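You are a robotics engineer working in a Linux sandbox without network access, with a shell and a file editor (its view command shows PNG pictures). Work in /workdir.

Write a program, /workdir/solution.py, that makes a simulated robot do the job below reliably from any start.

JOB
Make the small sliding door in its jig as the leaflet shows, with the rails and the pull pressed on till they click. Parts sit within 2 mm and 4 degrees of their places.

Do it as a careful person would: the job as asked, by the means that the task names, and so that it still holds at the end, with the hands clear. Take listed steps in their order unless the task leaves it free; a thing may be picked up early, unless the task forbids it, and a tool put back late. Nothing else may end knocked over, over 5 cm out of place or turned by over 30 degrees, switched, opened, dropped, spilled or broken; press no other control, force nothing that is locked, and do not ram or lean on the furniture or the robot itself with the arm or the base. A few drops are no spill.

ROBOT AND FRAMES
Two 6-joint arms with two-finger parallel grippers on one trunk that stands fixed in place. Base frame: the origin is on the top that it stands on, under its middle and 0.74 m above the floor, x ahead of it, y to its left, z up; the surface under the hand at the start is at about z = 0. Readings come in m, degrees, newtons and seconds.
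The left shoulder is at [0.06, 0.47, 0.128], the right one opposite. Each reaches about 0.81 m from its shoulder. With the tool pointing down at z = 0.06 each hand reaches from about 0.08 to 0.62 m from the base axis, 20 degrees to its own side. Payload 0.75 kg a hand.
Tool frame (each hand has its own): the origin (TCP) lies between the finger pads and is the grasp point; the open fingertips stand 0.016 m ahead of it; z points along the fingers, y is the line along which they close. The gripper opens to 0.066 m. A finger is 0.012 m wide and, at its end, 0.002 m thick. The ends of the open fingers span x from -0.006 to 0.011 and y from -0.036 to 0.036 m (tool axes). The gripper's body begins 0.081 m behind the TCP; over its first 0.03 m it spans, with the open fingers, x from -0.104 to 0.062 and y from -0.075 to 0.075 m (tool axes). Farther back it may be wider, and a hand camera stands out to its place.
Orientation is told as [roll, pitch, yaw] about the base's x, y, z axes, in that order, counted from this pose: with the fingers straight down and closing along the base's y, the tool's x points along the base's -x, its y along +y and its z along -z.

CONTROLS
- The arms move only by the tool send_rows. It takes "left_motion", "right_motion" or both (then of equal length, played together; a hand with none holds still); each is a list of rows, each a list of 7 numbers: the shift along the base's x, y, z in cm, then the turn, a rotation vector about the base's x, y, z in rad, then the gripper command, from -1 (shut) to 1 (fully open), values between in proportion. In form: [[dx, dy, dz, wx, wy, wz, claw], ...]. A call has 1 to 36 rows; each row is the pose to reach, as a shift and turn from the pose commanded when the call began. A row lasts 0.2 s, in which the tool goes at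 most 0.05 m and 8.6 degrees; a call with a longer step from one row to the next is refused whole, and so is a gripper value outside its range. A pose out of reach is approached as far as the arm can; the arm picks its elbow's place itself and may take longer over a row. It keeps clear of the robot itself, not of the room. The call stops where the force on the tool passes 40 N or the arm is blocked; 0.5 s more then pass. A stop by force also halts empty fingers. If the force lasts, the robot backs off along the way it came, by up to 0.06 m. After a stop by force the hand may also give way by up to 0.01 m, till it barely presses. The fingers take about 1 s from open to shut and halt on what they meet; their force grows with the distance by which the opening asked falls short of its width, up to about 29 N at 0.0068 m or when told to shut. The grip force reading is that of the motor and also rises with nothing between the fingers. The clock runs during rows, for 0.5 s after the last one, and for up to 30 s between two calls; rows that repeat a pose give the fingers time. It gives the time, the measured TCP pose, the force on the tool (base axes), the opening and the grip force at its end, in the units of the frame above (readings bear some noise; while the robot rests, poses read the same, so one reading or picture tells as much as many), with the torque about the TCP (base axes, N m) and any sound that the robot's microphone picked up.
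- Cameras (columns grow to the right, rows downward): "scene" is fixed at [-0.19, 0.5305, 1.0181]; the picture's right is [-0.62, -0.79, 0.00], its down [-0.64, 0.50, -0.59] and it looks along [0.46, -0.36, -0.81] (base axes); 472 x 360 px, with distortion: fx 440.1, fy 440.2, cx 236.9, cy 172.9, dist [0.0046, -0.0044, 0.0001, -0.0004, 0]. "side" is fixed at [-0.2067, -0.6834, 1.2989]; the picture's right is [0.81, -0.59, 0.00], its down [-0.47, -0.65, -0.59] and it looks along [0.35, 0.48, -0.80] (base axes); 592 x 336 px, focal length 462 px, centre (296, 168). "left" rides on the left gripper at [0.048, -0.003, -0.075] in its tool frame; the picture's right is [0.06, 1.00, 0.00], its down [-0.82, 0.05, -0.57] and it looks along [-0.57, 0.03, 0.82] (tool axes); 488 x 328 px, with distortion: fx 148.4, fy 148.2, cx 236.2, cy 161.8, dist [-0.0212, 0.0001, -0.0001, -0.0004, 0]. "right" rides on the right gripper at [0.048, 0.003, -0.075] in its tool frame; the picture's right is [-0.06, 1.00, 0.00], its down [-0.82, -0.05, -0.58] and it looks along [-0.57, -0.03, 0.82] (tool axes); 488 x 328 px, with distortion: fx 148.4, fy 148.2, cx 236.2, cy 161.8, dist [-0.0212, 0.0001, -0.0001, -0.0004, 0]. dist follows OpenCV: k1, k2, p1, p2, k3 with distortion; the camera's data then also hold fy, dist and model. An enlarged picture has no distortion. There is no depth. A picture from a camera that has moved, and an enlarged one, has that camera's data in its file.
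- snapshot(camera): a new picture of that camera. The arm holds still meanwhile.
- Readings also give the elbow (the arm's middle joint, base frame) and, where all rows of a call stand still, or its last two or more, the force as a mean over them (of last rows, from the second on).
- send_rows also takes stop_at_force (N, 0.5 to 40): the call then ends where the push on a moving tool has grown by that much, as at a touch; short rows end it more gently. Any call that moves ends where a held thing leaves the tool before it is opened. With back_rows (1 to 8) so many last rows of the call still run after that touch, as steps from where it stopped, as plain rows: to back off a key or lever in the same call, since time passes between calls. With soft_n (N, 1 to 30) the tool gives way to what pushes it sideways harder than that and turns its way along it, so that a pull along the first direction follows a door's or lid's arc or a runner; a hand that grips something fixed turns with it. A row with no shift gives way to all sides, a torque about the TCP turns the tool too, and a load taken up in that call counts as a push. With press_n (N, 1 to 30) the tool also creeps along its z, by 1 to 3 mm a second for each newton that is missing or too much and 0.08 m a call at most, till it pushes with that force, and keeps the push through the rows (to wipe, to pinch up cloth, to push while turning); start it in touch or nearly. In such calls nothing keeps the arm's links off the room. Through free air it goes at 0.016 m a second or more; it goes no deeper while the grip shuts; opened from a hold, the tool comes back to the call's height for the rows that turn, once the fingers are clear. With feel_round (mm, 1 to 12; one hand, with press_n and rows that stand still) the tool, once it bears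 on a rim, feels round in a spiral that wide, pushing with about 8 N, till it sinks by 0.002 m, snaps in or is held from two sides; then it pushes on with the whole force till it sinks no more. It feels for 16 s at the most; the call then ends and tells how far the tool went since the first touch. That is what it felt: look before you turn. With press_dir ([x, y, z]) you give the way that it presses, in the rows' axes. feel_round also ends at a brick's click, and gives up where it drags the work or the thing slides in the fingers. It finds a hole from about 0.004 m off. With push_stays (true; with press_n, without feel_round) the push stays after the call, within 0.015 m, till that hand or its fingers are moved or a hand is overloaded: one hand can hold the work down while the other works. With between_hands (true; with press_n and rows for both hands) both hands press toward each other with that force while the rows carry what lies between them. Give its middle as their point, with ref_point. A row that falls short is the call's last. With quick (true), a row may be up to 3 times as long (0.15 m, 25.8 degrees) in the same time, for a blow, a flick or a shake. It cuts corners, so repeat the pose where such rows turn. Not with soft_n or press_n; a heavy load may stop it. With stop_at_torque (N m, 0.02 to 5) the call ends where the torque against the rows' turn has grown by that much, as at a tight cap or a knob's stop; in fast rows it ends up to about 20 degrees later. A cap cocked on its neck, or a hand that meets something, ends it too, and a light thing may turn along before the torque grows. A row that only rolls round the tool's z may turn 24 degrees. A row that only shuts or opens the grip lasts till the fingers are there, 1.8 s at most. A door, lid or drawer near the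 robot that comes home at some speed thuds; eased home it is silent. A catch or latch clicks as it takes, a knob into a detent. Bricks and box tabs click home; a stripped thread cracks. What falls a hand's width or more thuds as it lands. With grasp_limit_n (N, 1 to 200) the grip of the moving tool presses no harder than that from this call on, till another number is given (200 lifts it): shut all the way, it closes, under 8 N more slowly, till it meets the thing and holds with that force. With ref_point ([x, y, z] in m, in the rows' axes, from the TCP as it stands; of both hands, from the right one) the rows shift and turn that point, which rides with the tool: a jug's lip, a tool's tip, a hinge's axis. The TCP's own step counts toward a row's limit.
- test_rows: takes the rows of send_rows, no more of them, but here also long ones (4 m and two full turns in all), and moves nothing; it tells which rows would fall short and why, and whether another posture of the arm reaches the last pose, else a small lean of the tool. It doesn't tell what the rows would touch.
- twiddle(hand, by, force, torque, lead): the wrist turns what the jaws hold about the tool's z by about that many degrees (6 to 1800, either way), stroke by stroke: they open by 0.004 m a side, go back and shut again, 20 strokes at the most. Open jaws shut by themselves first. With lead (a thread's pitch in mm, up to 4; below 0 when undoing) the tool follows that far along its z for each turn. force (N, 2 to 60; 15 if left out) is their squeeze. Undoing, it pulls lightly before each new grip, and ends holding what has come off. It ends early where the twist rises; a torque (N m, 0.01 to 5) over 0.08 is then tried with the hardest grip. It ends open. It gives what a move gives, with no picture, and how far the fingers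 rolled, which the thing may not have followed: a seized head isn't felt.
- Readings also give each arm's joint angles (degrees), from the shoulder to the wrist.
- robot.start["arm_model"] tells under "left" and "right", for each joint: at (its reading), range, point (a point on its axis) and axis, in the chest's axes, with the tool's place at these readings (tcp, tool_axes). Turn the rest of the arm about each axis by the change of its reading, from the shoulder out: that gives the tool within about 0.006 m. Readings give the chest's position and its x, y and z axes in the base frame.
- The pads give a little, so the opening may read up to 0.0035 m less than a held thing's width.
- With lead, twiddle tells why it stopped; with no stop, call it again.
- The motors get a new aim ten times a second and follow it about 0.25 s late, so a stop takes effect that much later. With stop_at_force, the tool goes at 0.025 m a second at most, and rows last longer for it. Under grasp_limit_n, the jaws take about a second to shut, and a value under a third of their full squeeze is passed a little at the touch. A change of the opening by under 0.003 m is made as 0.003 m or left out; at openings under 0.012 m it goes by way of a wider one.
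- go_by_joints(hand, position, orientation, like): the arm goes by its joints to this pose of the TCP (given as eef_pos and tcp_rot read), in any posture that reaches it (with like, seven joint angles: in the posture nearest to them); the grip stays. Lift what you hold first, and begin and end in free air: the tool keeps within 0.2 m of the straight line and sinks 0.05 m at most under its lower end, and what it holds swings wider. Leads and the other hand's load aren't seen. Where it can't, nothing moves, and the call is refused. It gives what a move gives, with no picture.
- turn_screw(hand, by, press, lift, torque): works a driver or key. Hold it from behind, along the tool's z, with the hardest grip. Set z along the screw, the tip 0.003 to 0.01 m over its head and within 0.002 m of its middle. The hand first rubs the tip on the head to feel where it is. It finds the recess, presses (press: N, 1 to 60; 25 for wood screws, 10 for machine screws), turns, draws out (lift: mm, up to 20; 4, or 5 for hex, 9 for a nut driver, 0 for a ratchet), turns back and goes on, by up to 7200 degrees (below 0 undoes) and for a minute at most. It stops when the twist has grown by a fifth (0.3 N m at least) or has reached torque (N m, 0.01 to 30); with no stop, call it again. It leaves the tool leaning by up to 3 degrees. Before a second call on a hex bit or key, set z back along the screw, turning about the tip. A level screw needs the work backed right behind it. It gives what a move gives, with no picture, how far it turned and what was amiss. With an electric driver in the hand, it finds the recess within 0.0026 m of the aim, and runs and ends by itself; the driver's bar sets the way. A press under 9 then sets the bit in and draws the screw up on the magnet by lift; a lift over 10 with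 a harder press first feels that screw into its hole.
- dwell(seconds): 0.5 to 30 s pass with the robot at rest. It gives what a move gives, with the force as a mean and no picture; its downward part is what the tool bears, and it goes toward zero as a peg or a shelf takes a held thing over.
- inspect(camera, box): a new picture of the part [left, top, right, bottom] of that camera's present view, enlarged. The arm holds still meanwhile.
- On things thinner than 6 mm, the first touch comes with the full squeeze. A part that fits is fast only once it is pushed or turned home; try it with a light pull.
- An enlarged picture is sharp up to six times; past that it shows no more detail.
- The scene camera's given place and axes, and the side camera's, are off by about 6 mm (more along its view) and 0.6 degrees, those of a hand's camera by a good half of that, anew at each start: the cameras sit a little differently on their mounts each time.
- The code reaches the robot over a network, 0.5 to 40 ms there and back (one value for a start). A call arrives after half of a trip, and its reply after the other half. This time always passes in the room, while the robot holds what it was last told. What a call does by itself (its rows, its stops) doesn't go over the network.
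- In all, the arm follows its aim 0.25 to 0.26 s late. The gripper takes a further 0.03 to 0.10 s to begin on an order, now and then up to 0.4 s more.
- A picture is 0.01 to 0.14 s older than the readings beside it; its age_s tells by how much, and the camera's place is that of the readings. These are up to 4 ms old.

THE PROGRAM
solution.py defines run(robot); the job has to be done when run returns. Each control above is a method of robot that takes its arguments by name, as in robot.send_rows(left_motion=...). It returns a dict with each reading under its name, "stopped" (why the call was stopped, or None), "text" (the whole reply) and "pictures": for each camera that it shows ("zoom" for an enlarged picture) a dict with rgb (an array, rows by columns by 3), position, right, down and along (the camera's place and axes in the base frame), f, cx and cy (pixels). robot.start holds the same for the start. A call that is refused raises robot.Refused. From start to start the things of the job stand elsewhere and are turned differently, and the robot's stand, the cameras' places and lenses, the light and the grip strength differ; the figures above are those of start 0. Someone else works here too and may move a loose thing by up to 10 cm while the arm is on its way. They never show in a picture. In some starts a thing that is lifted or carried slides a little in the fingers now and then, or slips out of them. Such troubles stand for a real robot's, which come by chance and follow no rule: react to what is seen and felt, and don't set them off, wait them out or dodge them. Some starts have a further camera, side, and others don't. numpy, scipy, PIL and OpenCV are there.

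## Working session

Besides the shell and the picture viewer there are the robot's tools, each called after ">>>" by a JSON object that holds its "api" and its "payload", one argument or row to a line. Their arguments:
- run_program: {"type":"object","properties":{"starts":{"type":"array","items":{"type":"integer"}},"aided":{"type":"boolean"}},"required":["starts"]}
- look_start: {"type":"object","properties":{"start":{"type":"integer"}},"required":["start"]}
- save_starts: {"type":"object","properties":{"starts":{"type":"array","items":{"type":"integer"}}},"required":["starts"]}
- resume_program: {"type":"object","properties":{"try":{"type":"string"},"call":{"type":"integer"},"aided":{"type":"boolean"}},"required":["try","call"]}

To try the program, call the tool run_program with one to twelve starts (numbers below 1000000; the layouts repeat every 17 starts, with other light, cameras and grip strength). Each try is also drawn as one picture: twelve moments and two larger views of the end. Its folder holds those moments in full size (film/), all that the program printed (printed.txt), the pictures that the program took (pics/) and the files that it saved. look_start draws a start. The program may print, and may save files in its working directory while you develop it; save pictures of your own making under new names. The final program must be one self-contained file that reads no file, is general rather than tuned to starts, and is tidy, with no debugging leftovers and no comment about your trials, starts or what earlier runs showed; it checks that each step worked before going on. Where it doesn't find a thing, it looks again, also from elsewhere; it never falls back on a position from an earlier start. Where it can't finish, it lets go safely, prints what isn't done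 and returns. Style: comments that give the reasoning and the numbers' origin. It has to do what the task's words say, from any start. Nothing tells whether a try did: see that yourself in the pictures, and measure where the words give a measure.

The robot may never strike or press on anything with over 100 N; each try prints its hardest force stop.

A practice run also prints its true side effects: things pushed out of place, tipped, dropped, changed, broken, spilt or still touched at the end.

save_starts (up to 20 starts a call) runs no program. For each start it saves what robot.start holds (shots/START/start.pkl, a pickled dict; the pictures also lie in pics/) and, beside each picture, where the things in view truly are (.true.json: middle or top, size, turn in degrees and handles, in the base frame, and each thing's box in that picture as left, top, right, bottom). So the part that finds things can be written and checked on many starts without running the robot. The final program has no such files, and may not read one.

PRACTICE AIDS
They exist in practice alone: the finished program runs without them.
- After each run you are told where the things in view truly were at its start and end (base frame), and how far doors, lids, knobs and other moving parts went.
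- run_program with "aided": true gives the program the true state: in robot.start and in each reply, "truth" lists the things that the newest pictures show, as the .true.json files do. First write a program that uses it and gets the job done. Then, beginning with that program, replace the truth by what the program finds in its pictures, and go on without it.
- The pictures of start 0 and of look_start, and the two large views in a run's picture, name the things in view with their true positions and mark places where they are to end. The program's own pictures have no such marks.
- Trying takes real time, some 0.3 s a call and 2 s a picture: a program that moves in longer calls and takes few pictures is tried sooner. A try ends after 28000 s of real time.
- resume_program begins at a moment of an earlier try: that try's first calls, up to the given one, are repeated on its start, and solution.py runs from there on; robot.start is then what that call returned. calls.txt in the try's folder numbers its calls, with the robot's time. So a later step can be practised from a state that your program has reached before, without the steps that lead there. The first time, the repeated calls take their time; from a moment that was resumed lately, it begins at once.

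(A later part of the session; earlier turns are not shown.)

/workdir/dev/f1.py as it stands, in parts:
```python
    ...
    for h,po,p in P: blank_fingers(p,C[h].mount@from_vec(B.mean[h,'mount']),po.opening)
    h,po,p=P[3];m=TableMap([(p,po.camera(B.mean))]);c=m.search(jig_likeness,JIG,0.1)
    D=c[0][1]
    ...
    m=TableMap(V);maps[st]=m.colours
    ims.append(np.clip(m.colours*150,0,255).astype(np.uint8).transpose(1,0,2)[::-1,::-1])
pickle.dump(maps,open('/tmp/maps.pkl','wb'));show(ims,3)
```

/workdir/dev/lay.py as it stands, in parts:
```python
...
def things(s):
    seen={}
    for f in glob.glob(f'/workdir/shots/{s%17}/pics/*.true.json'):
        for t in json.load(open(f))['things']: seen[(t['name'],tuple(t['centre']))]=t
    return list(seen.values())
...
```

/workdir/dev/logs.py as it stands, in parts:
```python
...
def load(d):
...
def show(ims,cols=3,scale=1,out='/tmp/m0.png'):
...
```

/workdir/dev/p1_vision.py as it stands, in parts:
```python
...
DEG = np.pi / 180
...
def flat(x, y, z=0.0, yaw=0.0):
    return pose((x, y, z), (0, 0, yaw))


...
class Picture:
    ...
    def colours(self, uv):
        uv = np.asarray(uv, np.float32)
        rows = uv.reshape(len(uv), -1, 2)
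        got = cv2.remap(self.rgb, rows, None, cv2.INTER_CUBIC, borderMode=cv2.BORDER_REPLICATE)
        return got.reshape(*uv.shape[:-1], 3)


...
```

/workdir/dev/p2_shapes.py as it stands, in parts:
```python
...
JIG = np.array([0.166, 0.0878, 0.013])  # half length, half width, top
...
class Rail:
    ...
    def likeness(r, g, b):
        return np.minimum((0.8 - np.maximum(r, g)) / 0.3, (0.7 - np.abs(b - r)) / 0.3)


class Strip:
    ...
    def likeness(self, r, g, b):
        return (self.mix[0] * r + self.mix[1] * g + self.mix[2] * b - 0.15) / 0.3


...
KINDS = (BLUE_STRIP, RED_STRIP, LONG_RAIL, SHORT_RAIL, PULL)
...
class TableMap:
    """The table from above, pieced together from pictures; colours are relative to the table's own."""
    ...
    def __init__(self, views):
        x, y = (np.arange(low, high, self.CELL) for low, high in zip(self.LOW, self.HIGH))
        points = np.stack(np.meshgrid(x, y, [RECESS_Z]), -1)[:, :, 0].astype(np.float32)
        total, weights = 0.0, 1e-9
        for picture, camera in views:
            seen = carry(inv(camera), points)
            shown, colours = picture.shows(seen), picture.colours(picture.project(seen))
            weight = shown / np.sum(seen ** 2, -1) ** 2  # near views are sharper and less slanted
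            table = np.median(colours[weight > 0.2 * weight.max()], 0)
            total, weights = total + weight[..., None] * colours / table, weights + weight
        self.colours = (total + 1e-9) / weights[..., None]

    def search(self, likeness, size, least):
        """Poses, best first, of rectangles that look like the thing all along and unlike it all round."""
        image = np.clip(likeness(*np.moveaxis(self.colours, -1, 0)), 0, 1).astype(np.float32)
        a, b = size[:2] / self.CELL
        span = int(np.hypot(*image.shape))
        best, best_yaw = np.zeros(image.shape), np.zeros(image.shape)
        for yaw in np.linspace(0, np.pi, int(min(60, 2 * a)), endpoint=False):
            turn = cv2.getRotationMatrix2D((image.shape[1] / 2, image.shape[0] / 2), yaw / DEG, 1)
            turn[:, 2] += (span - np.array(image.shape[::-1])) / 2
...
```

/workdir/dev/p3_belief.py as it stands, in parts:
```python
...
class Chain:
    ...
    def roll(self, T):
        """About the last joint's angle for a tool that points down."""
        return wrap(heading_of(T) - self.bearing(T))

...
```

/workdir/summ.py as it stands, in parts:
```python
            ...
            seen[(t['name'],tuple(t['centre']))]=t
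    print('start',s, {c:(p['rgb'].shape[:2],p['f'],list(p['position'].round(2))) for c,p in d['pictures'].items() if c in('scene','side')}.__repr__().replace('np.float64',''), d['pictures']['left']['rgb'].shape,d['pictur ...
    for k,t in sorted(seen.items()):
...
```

View /tmp/m0.png

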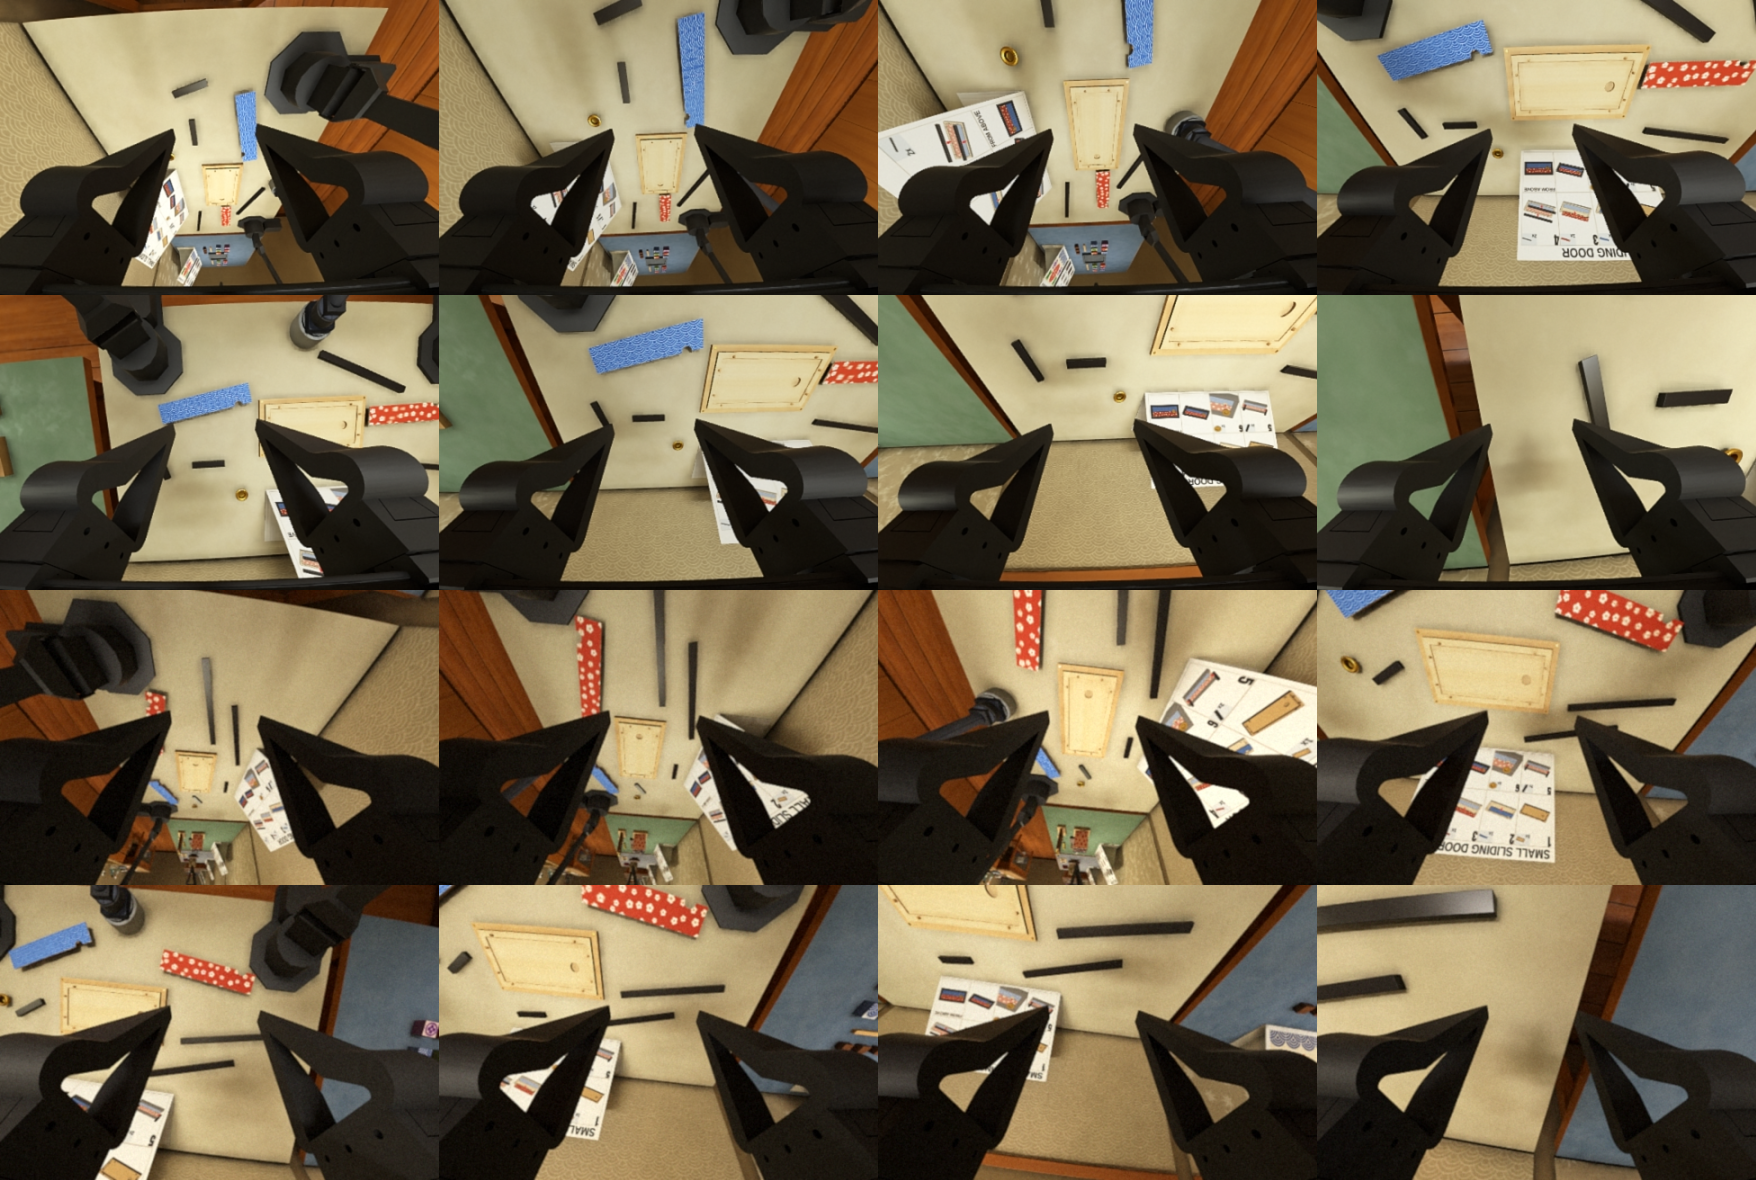

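```bash
cd /workdir/dev; rm /tmp/m0.png; sed -i 's/np.median(colours\[weight > 0.2 \* weight.max()\], 0)/np.median(colours[shown], 0)/' p2_shapes.py; export OMP_NUM_THREADS=1; python f1.py | sed 's/np.float64//g'
```

```text
17 [(0.48)] [(1.0, (5, 5)), (0.96, (0, 5))] 1.00 0.96 0.92 0.94 0.93 0.94 0.91 0.99 0.87 0.89 0.91 0.94 0.97 0.75 [284.28  16.78  89.35] 1.1
18 [(0.72)] [(0.98, (5, 6)), (0.95, (0, 5))] 0.98 0.93 0.70 0.86 0.80 0.93 0.52 0.86 0.82 0.78 0.94 0.90 0.74 0.76 [232.54 -78.62  90.54] 1.1
21 [(0.11)] [(0.13, (0, 5)), (0.15, (1, 3))] 0.13 0.44 0.49 0.53 0.53 0.32 0.40 0.42 0.26 0.15 0.42 0.59 0.17 0.13 [ 356.65   -1.43 -179.35] 1.0
22 [(0.7)] [(1.0, (5, 5)), (0.96, (0, 5))] 1.00 0.99 0.98 0.99 0.97 1.00 0.97 0.83 0.92 0.75 0.87 0.91 0.93 0.80 [278.03 -79.29  89.87] 1.1
23 [(0.52), (0.15)] [(0.83, (5, 5)), (0.79, (0, 5))] 0.83 0.72 0.79 0.87 0.90 0.76 0.66 1.00 0.90 0.94 0.99 0.98 0.99 0.90 [284.76  20.38  90.5 ] 1.1
25 [(0.51)] [(1.0, (5, 5)), (0.96, (0, 5))] 1.00 0.95 0.93 0.97 0.98 0.99 0.89 0.98 0.98 0.91 0.96 0.98 0.98 0.85 [280.71 -31.13  90.13] 1.1
26 [(0.64)] [(0.99, (5, 5)), (0.96, (0, 5))] 0.99 0.96 0.95 0.97 0.97 0.97 0.89 0.94 0.89 0.86 0.96 0.95 0.96 0.80 [286.03 -32.33  90.07] 1.1
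27 [(0.26)] [(0.98, (6, 6)), (0.96, (0, 5))] 0.98 0.97 0.89 0.93 0.96 0.94 0.94 0.99 0.98 0.98 0.91 0.83 0.91 0.85 [284.58  65.22  89.19] 1.1
29 [(0.66), (0.1)] [(0.99, (5, 5)), (0.96, (0, 5))] 0.99 0.97 0.93 0.98 1.00 0.99 0.89 0.78 0.96 0.92 0.97 0.76 0.89 0.93 [286.06 -30.05  90.33] 1.1
30 [(0.77)] [(0.98, (5, 5)), (0.94, (0, 5))] 0.98 0.89 0.83 0.91 0.92 0.96 0.84 0.96 0.96 0.88 0.95 0.97 0.97 0.89 [285.47 -31.86  89.88] 1.1
31 [(0.17)] [(0.93, (7, 7)), (0.86, (0, 6))] 0.93 0.91 0.71 0.96 0.98 0.00 0.76 1.00 0.83 0.70 0.96 0.84 1.00 0.73 [230.53  70.54  90.26] 1.1Traceback (most recent call last):
  File "/workdir/dev/f1.py", line 23, in <module>
    D=c[0][1]
      ~^^^
IndexError: list index out of range
```

View /tmp/m0.png

```text
The path /tmp/m0.png does not exist. Please provide a valid path.
```

```bash
cd /workdir/dev; export OMP_NUM_THREADS=1; python - <<'EOF'
from logs import *
ims=[]
for st in(21,33,31,27,23,17):
    L=load(f'006_start{st}');P=[list(r['pictures'].values())[0]['rgb'] for n,k,r in L if n in('snapshot','inspect')]
    ims+=[P[3][:200]]
    print(st,[P[3][65:75,x:x+8].mean((0,1)).round().astype(int).tolist() for x in(110,170,230,290,350,410)])
show(ims,3,1)
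EOF
```

```text
21 [[146, 115, 76], [236, 201, 145], [238, 194, 129], [255, 242, 169], [251, 237, 159], [255, 231, 170]]
33 [[111, 146, 196], [134, 171, 225], [246, 213, 139], [254, 254, 204], [255, 254, 198], [253, 238, 180]]
31 [[114, 143, 196], [135, 170, 230], [249, 216, 149], [255, 249, 190], [255, 241, 177], [244, 219, 169]]
27 [[155, 134, 98], [217, 201, 166], [214, 193, 152], [252, 237, 195], [252, 235, 189], [215, 199, 166]]
23 [[93, 122, 173], [112, 142, 197], [246, 218, 155], [254, 227, 160], [235, 200, 137], [147, 127, 92]]
17 [[80, 114, 167], [165, 155, 122], [219, 200, 149], [226, 209, 159], [221, 201, 146], [200, 120, 87]]
```

View /tmp/m0.png

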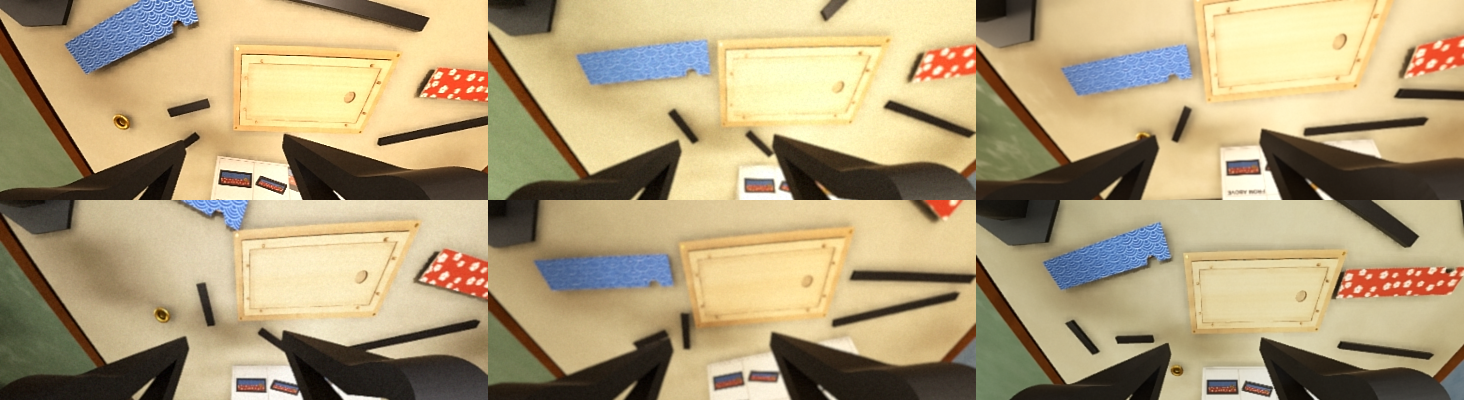

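```bash
cd /workdir/dev; python - <<'EOF'
s=open('p2_shapes.py').read()
i=s.index('    def search(self, likeness')
s=s[:i]+'''    def parts(self, kind):
        """Poses, best first, of rectangles that look like this kind of part all along and unlike it all round."""
        def score(bands, a, b):
            around = np.maximum(*bands(3, 1.6 * b, a + 3, 1)) + np.maximum(*bands(1.6 * a, 3, b + 3.5, 0))
            return np.minimum(*bands(0.9 * a, 1.6 * b, a / 2, 1)) - 0.7 * around

        return self.search(np.clip(kind.likeness(*self.colours), 0, 1), kind.size, score, 0.25)

    def jigs(self):
        """Glare can make the core as light as the table, but the jig's frame stays more orange than either."""
        def score(bands, a, b):
            frame = [*bands(5, 2 * b, a - 2, 1), *bands(2 * a, 5, b - 2, 0)]
            return np.mean(frame, 0) + np.min(frame, 0)

        red, _, blue = self.colours
        orange = np.clip(1 - blue / (red + 0.01), -0.2, 0.3) * (red > 0.7)
        return self.search(np.clip((orange - cv2.blur(orange, (21, 21))) / 0.06, -0.3, 1), JIG, score, 0.2)

    def search(self, image, size, score, least):
        """The peaks of a score over place and yaw; bands() gives it the means of a pair of opposite patches."""
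        def bands(length, width, offset, axis):
            mean = cv2.blur(turned, (int(length) | 1, int(width) | 1))
            return np.roll(mean, round(offset), axis), np.roll(mean, -round(offset), axis)

        a, b = size[:2] / self.CELL
        shape, span = image.shape[::-1], int(np.hypot(*image.shape))
        best, best_yaw = np.zeros(image.shape), np.zeros(image.shape)
        for yaw in np.linspace(0, np.pi, int(min(60, 2 * a)), endpoint=False):
            turn = cv2.getRotationMatrix2D((shape[0] / 2, shape[1] / 2), yaw / DEG, 1)
            turn[:, 2] += (span - np.array(shape)) / 2
            turned = cv2.warpAffine(image.astype(np.float32), turn, (span, span))
            scores = cv2.warpAffine(score(bands, a, b), turn, shape, flags=cv2.WARP_INVERSE_MAP)
            best_yaw[scores > best] = yaw
            best = np.maximum(best, scores)
        found = []
        while best.max() > least and len(found) < 5:
            row, col = np.unravel_index(best.argmax(), best.shape)
            yaw = best_yaw[row, col]
            found.append((best[row, col], flat(*(self.LOW + self.CELL * np.array([col, row])), 0, yaw)))
            covered = cv2.boxPoints(((float(col), float(row)), (3 * a, 3 * b), float(yaw / DEG)))
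            cv2.fillPoly(best, [covered.astype(np.int32)], 0)
        return found
'''
s=s.replace("self.colours = (total + 1e-9) / weights[..., None]","self.colours = np.moveaxis(total + 1e-9, -1, 0) / weights")
open('p2_shapes.py','w').write(s)
s=open('f1.py').read()
s=s.replace("m.search(jig_likeness,JIG,0.1)","m.jigs()").replace(".transpose(1,0,2)",".transpose(2,1,0)")
open('f1.py','w').write(s)
EOF
export OMP_NUM_THREADS=1; python f1.py | sed 's/np.float64//g'
```

```text
17 [(1.73), (0.47), (0.45), (0.44), (0.4)] [(1.0, (5, 5)), (0.96, (0, 5))] 1.00 0.96 0.92 0.94 0.95 0.94 0.91 0.99 0.87 0.89 0.91 0.94 0.97 0.75 [284.13  16.67  89.33] 1.0
18 [(1.71), (0.45), (0.44), (0.38), (0.37)] [(0.98, (5, 6)), (0.95, (0, 5))] 0.98 0.93 0.70 0.86 0.80 0.93 0.52 0.86 0.82 0.78 0.94 0.90 0.74 0.76 [232.56 -78.6   90.54] 1.0
21 [(1.66), (0.48), (0.46), (0.44), (0.38)] [(0.88, (5, 5)), (0.83, (0, 5))] 0.88 0.87 0.91 0.91 0.94 0.88 0.87 1.00 0.96 0.93 0.83 0.79 0.95 0.82 [271.93  72.78  90.68] 1.0
22 [(1.94), (0.61), (0.38), (0.33), (0.31)] [(1.0, (5, 5)), (0.96, (0, 5))] 1.00 0.99 0.98 0.99 0.97 1.00 0.97 0.83 0.92 0.75 0.87 0.91 0.93 0.80 [278.03 -79.29  89.87] 1.0
23 [(1.34), (0.57), (0.42), (0.39), (0.35)] [(0.83, (5, 5)), (0.79, (0, 5))] 0.83 0.71 0.81 0.87 0.90 0.76 0.66 1.00 0.90 0.94 0.99 0.98 0.99 0.90 [284.72  20.38  90.5 ] 1.1
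25 [(1.73), (0.44), (0.38), (0.36), (0.28)] [(1.0, (5, 5)), (0.96, (0, 5))] 1.00 0.95 0.93 0.97 0.98 0.99 0.89 0.98 0.98 0.91 0.96 0.98 0.98 0.85 [280.67 -31.14  90.13] 1.1
26 [(1.57), (0.55), (0.39), (0.38), (0.26)] [(0.99, (5, 5)), (0.96, (0, 5))] 0.99 0.96 0.95 0.97 0.97 0.97 0.90 0.95 0.89 0.86 0.96 0.95 0.96 0.80 [286.06 -32.26  90.07] 1.1
27 [(1.57), (0.58), (0.51), (0.41), (0.36)] [(0.98, (6, 6)), (0.96, (0, 5))] 0.98 0.97 0.89 0.93 0.96 0.94 0.94 0.99 0.98 0.98 0.91 0.83 0.91 0.85 [284.56  65.22  89.2 ] 1.0
29 [(1.52), (0.53), (0.46), (0.37), (0.35)] [(0.99, (5, 5)), (0.96, (0, 5))] 0.99 0.97 0.94 0.98 1.00 0.99 0.89 0.78 0.96 0.92 0.97 0.76 0.89 0.93 [286.04 -30.05  90.34] 1.0
30 [(1.81), (0.56), (0.53), (0.36), (0.34)] [(0.98, (5, 5)), (0.94, (0, 5))] 0.98 0.89 0.84 0.91 0.92 0.96 0.84 0.96 0.96 0.88 0.95 0.97 0.97 0.89 [285.49 -31.83  89.88] 1.0
31 [(0.81), (0.58), (0.54), (0.47), (0.41)] [(0.92, (7, 7)), (0.88, (0, 6))] 0.92 0.91 0.71 0.96 0.98 0.00 0.78 1.00 0.83 0.70 0.96 0.84 1.00 0.73 [230.79  70.76  90.3 ] 0.9
33 [(1.75), (0.82), (0.57), (0.52), (0.5)] [(0.57, (5, 5)), (0.54, (0, 5))] 0.57 0.67 0.69 0.61 0.78 0.50 0.60 0.99 0.98 0.95 0.98 0.93 0.99 0.79 [285.58  66.76  89.56] 1.0
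```

View /tmp/m0.png

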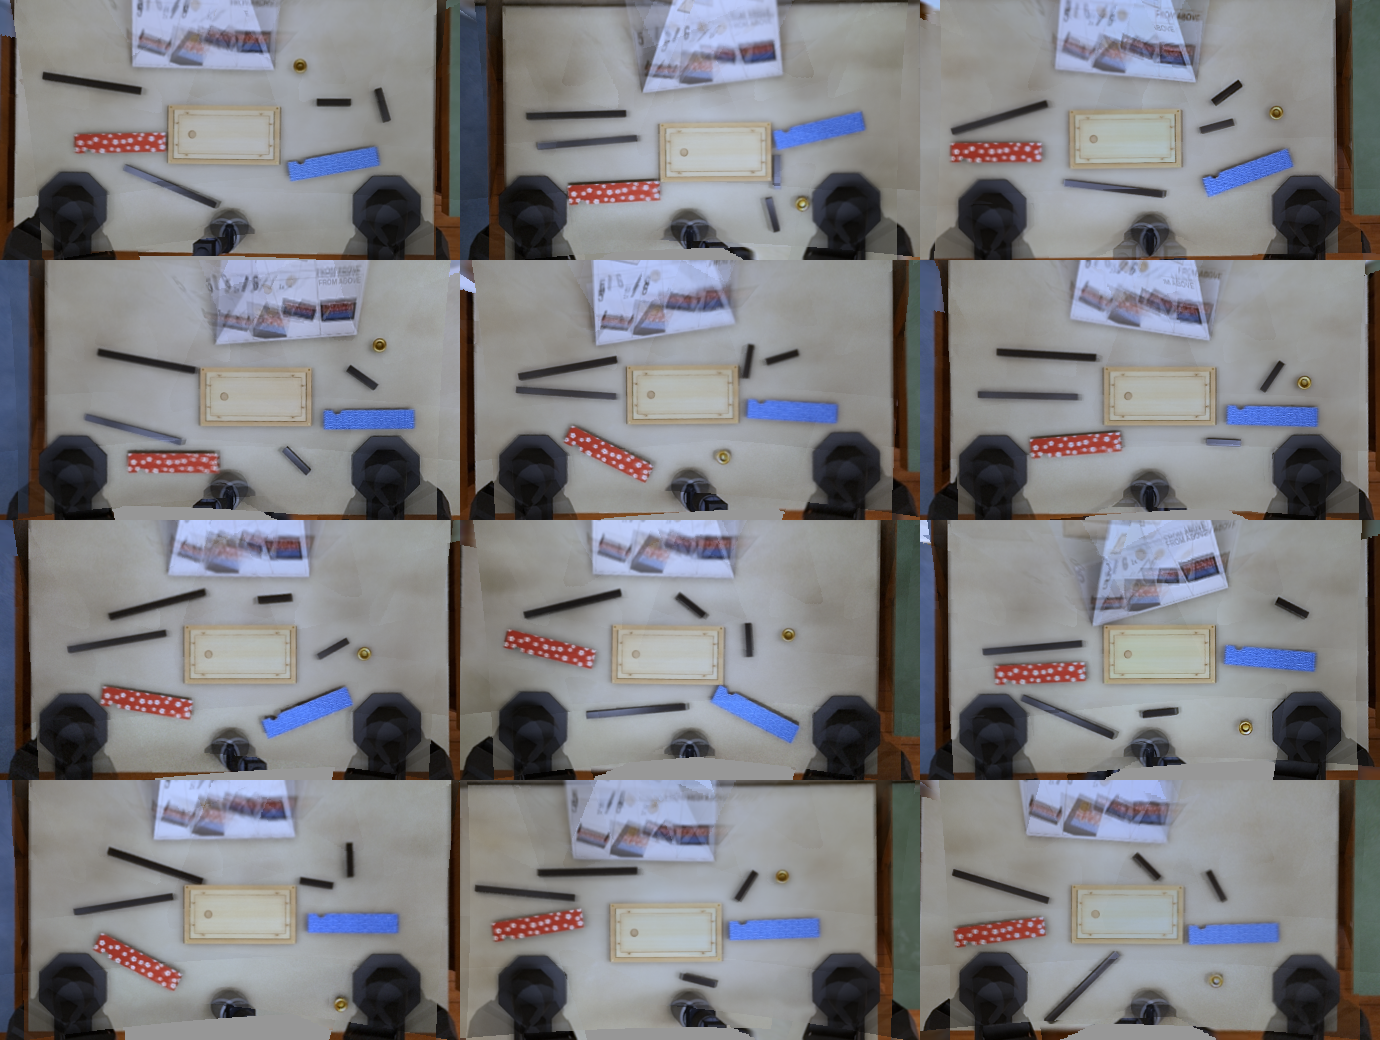

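```bash
cd /workdir/dev; export OMP_NUM_THREADS=1; python - <<'EOF'
s=open('p2_shapes.py').read()
s=s.replace('''            table = np.median(colours[shown], 0)
            total, weights = total + weight[..., None] * colours / table, weights + weight
        self.colours = np.moveaxis(total + 1e-9, -1, 0) / weights
''','''            colours = np.log(np.maximum(colours, 10))  # so that gloss in one view doesn't outweigh the others
            total, weights = total + weight[..., None] * (colours - np.median(colours[shown], 0)), weights + weight
        self.colours = np.exp(np.moveaxis(total, -1, 0) / weights)
''')
open('p2_shapes.py','w').write(s)
EOF
python f1.py >/dev/null; cat > f2.py <<'EOF'
from logs import *
import time
from lay import things
exec(''.join(open(f).read() for f in('p1_vision.py','p2_shapes.py')))
maps=pickle.load(open('/tmp/maps.pkl','rb'))
for st,c in maps.items():
    m=TableMap.__new__(TableMap);m.colours=c;t0=time.time();out=[]
    for kind,key in zip(KINDS,('blu','red','lon','sho','bra')):
        T=[t for t in things(st) if t['name'][:3]==key];o=[]
        for s,P in m.parts(kind):
            d=min(np.hypot(*(P[:2,3]-t['centre'][:2])) for t in T)*1000;o.append(f'{s:.2f}'+(f'({d:.0f})' if d<25 else f'X{P[0,3]:.2f},{P[1,3]:.2f}'))
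        out.append(key+' '+' '.join(o))
    print(st,' | '.join(out),round(time.time()-t0,1))
EOF
python f2.py
```

```text
17 blu 0.98(8) 0.34X0.52,0.02 | red 0.83(11) | lon 0.92(5) 0.79(9) 0.42X0.56,-0.01 0.41X0.38,-0.33 0.40X0.42,0.66 | sho 0.91(5) 0.88(8) 0.54X0.45,0.50 0.53X0.43,0.35 0.52X0.44,0.39 | bra 0.76(5) 0.42X-0.07,0.54 0.25X-0.08,-0.54 0.25X-0.08,-0.38 1.0
18 blu 0.99(6) 0.37X0.48,-0.16 0.28X0.64,-0.02 | red 0.83(4) | lon 0.96(8) 0.89(4) 0.51X-0.04,-0.06 0.50X0.68,0.20 0.47X0.68,-0.40 | sho 0.75(6) 0.66X0.52,-0.21 0.60(14) 0.55X-0.07,-0.16 0.55X0.25,0.41 | bra 0.70(7) 1.2
21 blu 0.99(9) 0.51X0.49,0.00 0.37X0.63,0.00 | red 0.86(14) | lon 0.95(17) 0.86(6) 0.45X0.20,-0.28 0.37X0.53,-0.02 0.33X0.31,-0.20 | sho 0.98(15) 0.94(9) 0.56X0.11,-0.00 0.56X0.12,0.07 0.52X0.31,0.53 | bra 0.66(5) 1.0
22 blu 1.00(9) 0.26X0.56,0.65 0.25X0.66,-0.07 | red 0.87(3) | lon 0.79(6) 0.75(6) 0.53X0.11,0.18 0.33X0.24,-0.43 0.33X0.53,-0.25 | sho 0.98(9) 0.75(3) 0.70X-0.08,-0.15 0.67X0.47,-0.12 0.59X0.53,-0.21 | bra 0.71(5) 0.31X-0.08,-0.38 0.30X-0.08,-0.55 0.30X-0.08,-0.60 0.29X-0.05,0.58 0.9
23 blu 1.00(6) 0.41X0.51,-0.00 0.33X0.61,0.19 | red 0.83(1) | lon 0.99(2) 0.97(3) 0.41X0.55,-0.01 0.40X0.39,-0.26 0.38X0.17,0.67 | sho 0.92(3) 0.90(3) 0.55X0.29,0.40 0.54X0.30,0.48 0.54X0.29,0.30 | bra 0.63(8) 0.27X-0.08,0.38 0.27X-0.08,0.54 1.0
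25 blu 1.00(4) 0.43X0.50,-0.05 0.28X0.64,-0.03 0.27X0.64,0.12 0.25X0.28,0.67 | red 0.81(1) | lon 0.92(2) 0.88(9) 0.45X0.54,-0.67 0.45X0.39,-0.67 0.45X0.19,-0.67 | sho 0.97(1) 0.65(6) 0.57X0.28,0.46 0.55X0.40,0.21 0.54X0.28,0.31 | bra 0.69(0) 0.31X-0.08,0.55 1.0
26 blu 0.97(4) 0.47X0.55,-0.12 0.38X0.66,0.06 0.36X0.67,-0.12 0.27X0.52,0.67 | red 0.81(4) | lon 0.98(3) 0.95(2) 0.54X0.14,-0.22 0.45X0.27,-0.67 0.45X0.44,-0.67 | sho 0.96(2) 0.85(3) 0.57X0.59,-0.17 0.56X0.34,0.24 0.55X0.31,0.41 | bra 0.79(6) 0.29X-0.08,0.38 1.1
27 blu 0.99(7) 0.39X0.56,0.01 0.35X0.67,-0.01 0.31X0.66,0.17 | red 0.85(8) | lon 0.95(6) 0.63(9) 0.40X0.14,-0.22 0.38X0.60,-0.02 0.35X0.43,-0.01 | sho 0.97(4) 0.91(10) 0.58X0.13,0.06 0.49X0.65,0.67 0.48X0.46,0.25 | bra 0.76(5) 0.31X-0.07,0.56 1.1
29 blu 1.00(8) 0.33X0.48,-0.12 0.31X0.44,0.67 0.30X0.23,0.67 | red 0.80(7) | lon 0.98(4) 0.85(8) 0.46X-0.08,0.19 0.45X0.26,-0.67 0.45X0.58,-0.67 | sho 0.84(5) 0.81(4) 0.65X-0.07,0.16 0.61X0.43,0.02 0.57X0.30,0.44 | bra 0.70(8) 0.26X-0.08,0.38 0.26X-0.08,0.56 1.1
30 blu 1.00(5) 0.45X0.55,-0.06 0.40X0.67,-0.05 0.28X0.48,0.67 0.26X0.65,0.12 | red 0.83(4) | lon 0.91(3) 0.88(7) 0.46X0.27,-0.67 0.46X0.39,-0.67 0.44X0.59,-0.08 | sho 0.98(1) 0.89(2) 0.55X0.30,0.40 0.55X0.46,0.31 0.55X0.32,0.31 | bra 0.73(6) 0.29X-0.08,0.60 1.1
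31 blu 0.99(1) 0.40X0.48,0.05 | red 0.85(9) | lon 0.93(6) 0.91(5) 0.56X0.68,0.53 0.52X0.68,-0.28 0.44X0.52,0.05 | sho 0.97(6) 0.80(5) 0.58X0.68,0.65 0.57X0.68,0.43 0.57X0.51,-0.01 | bra 0.74(2) 0.34X-0.05,-0.58 0.27X0.01,-0.58 0.27X0.53,0.17 1.1
33 blu 0.99(4) 0.48X0.54,0.08 0.41X0.65,0.06 0.30X0.60,0.12 | red 0.82(9) | lon 0.98(8) 0.88(9) 0.37X-0.03,0.33 0.34X0.59,0.08 0.33X0.43,0.01 | sho 0.93(4) 0.93(2) 0.58X0.13,0.14 0.58X0.39,0.53 0.57X0.34,0.36 | bra 0.51(5) 0.37X0.61,0.20 0.31X-0.08,0.67 1.1
```

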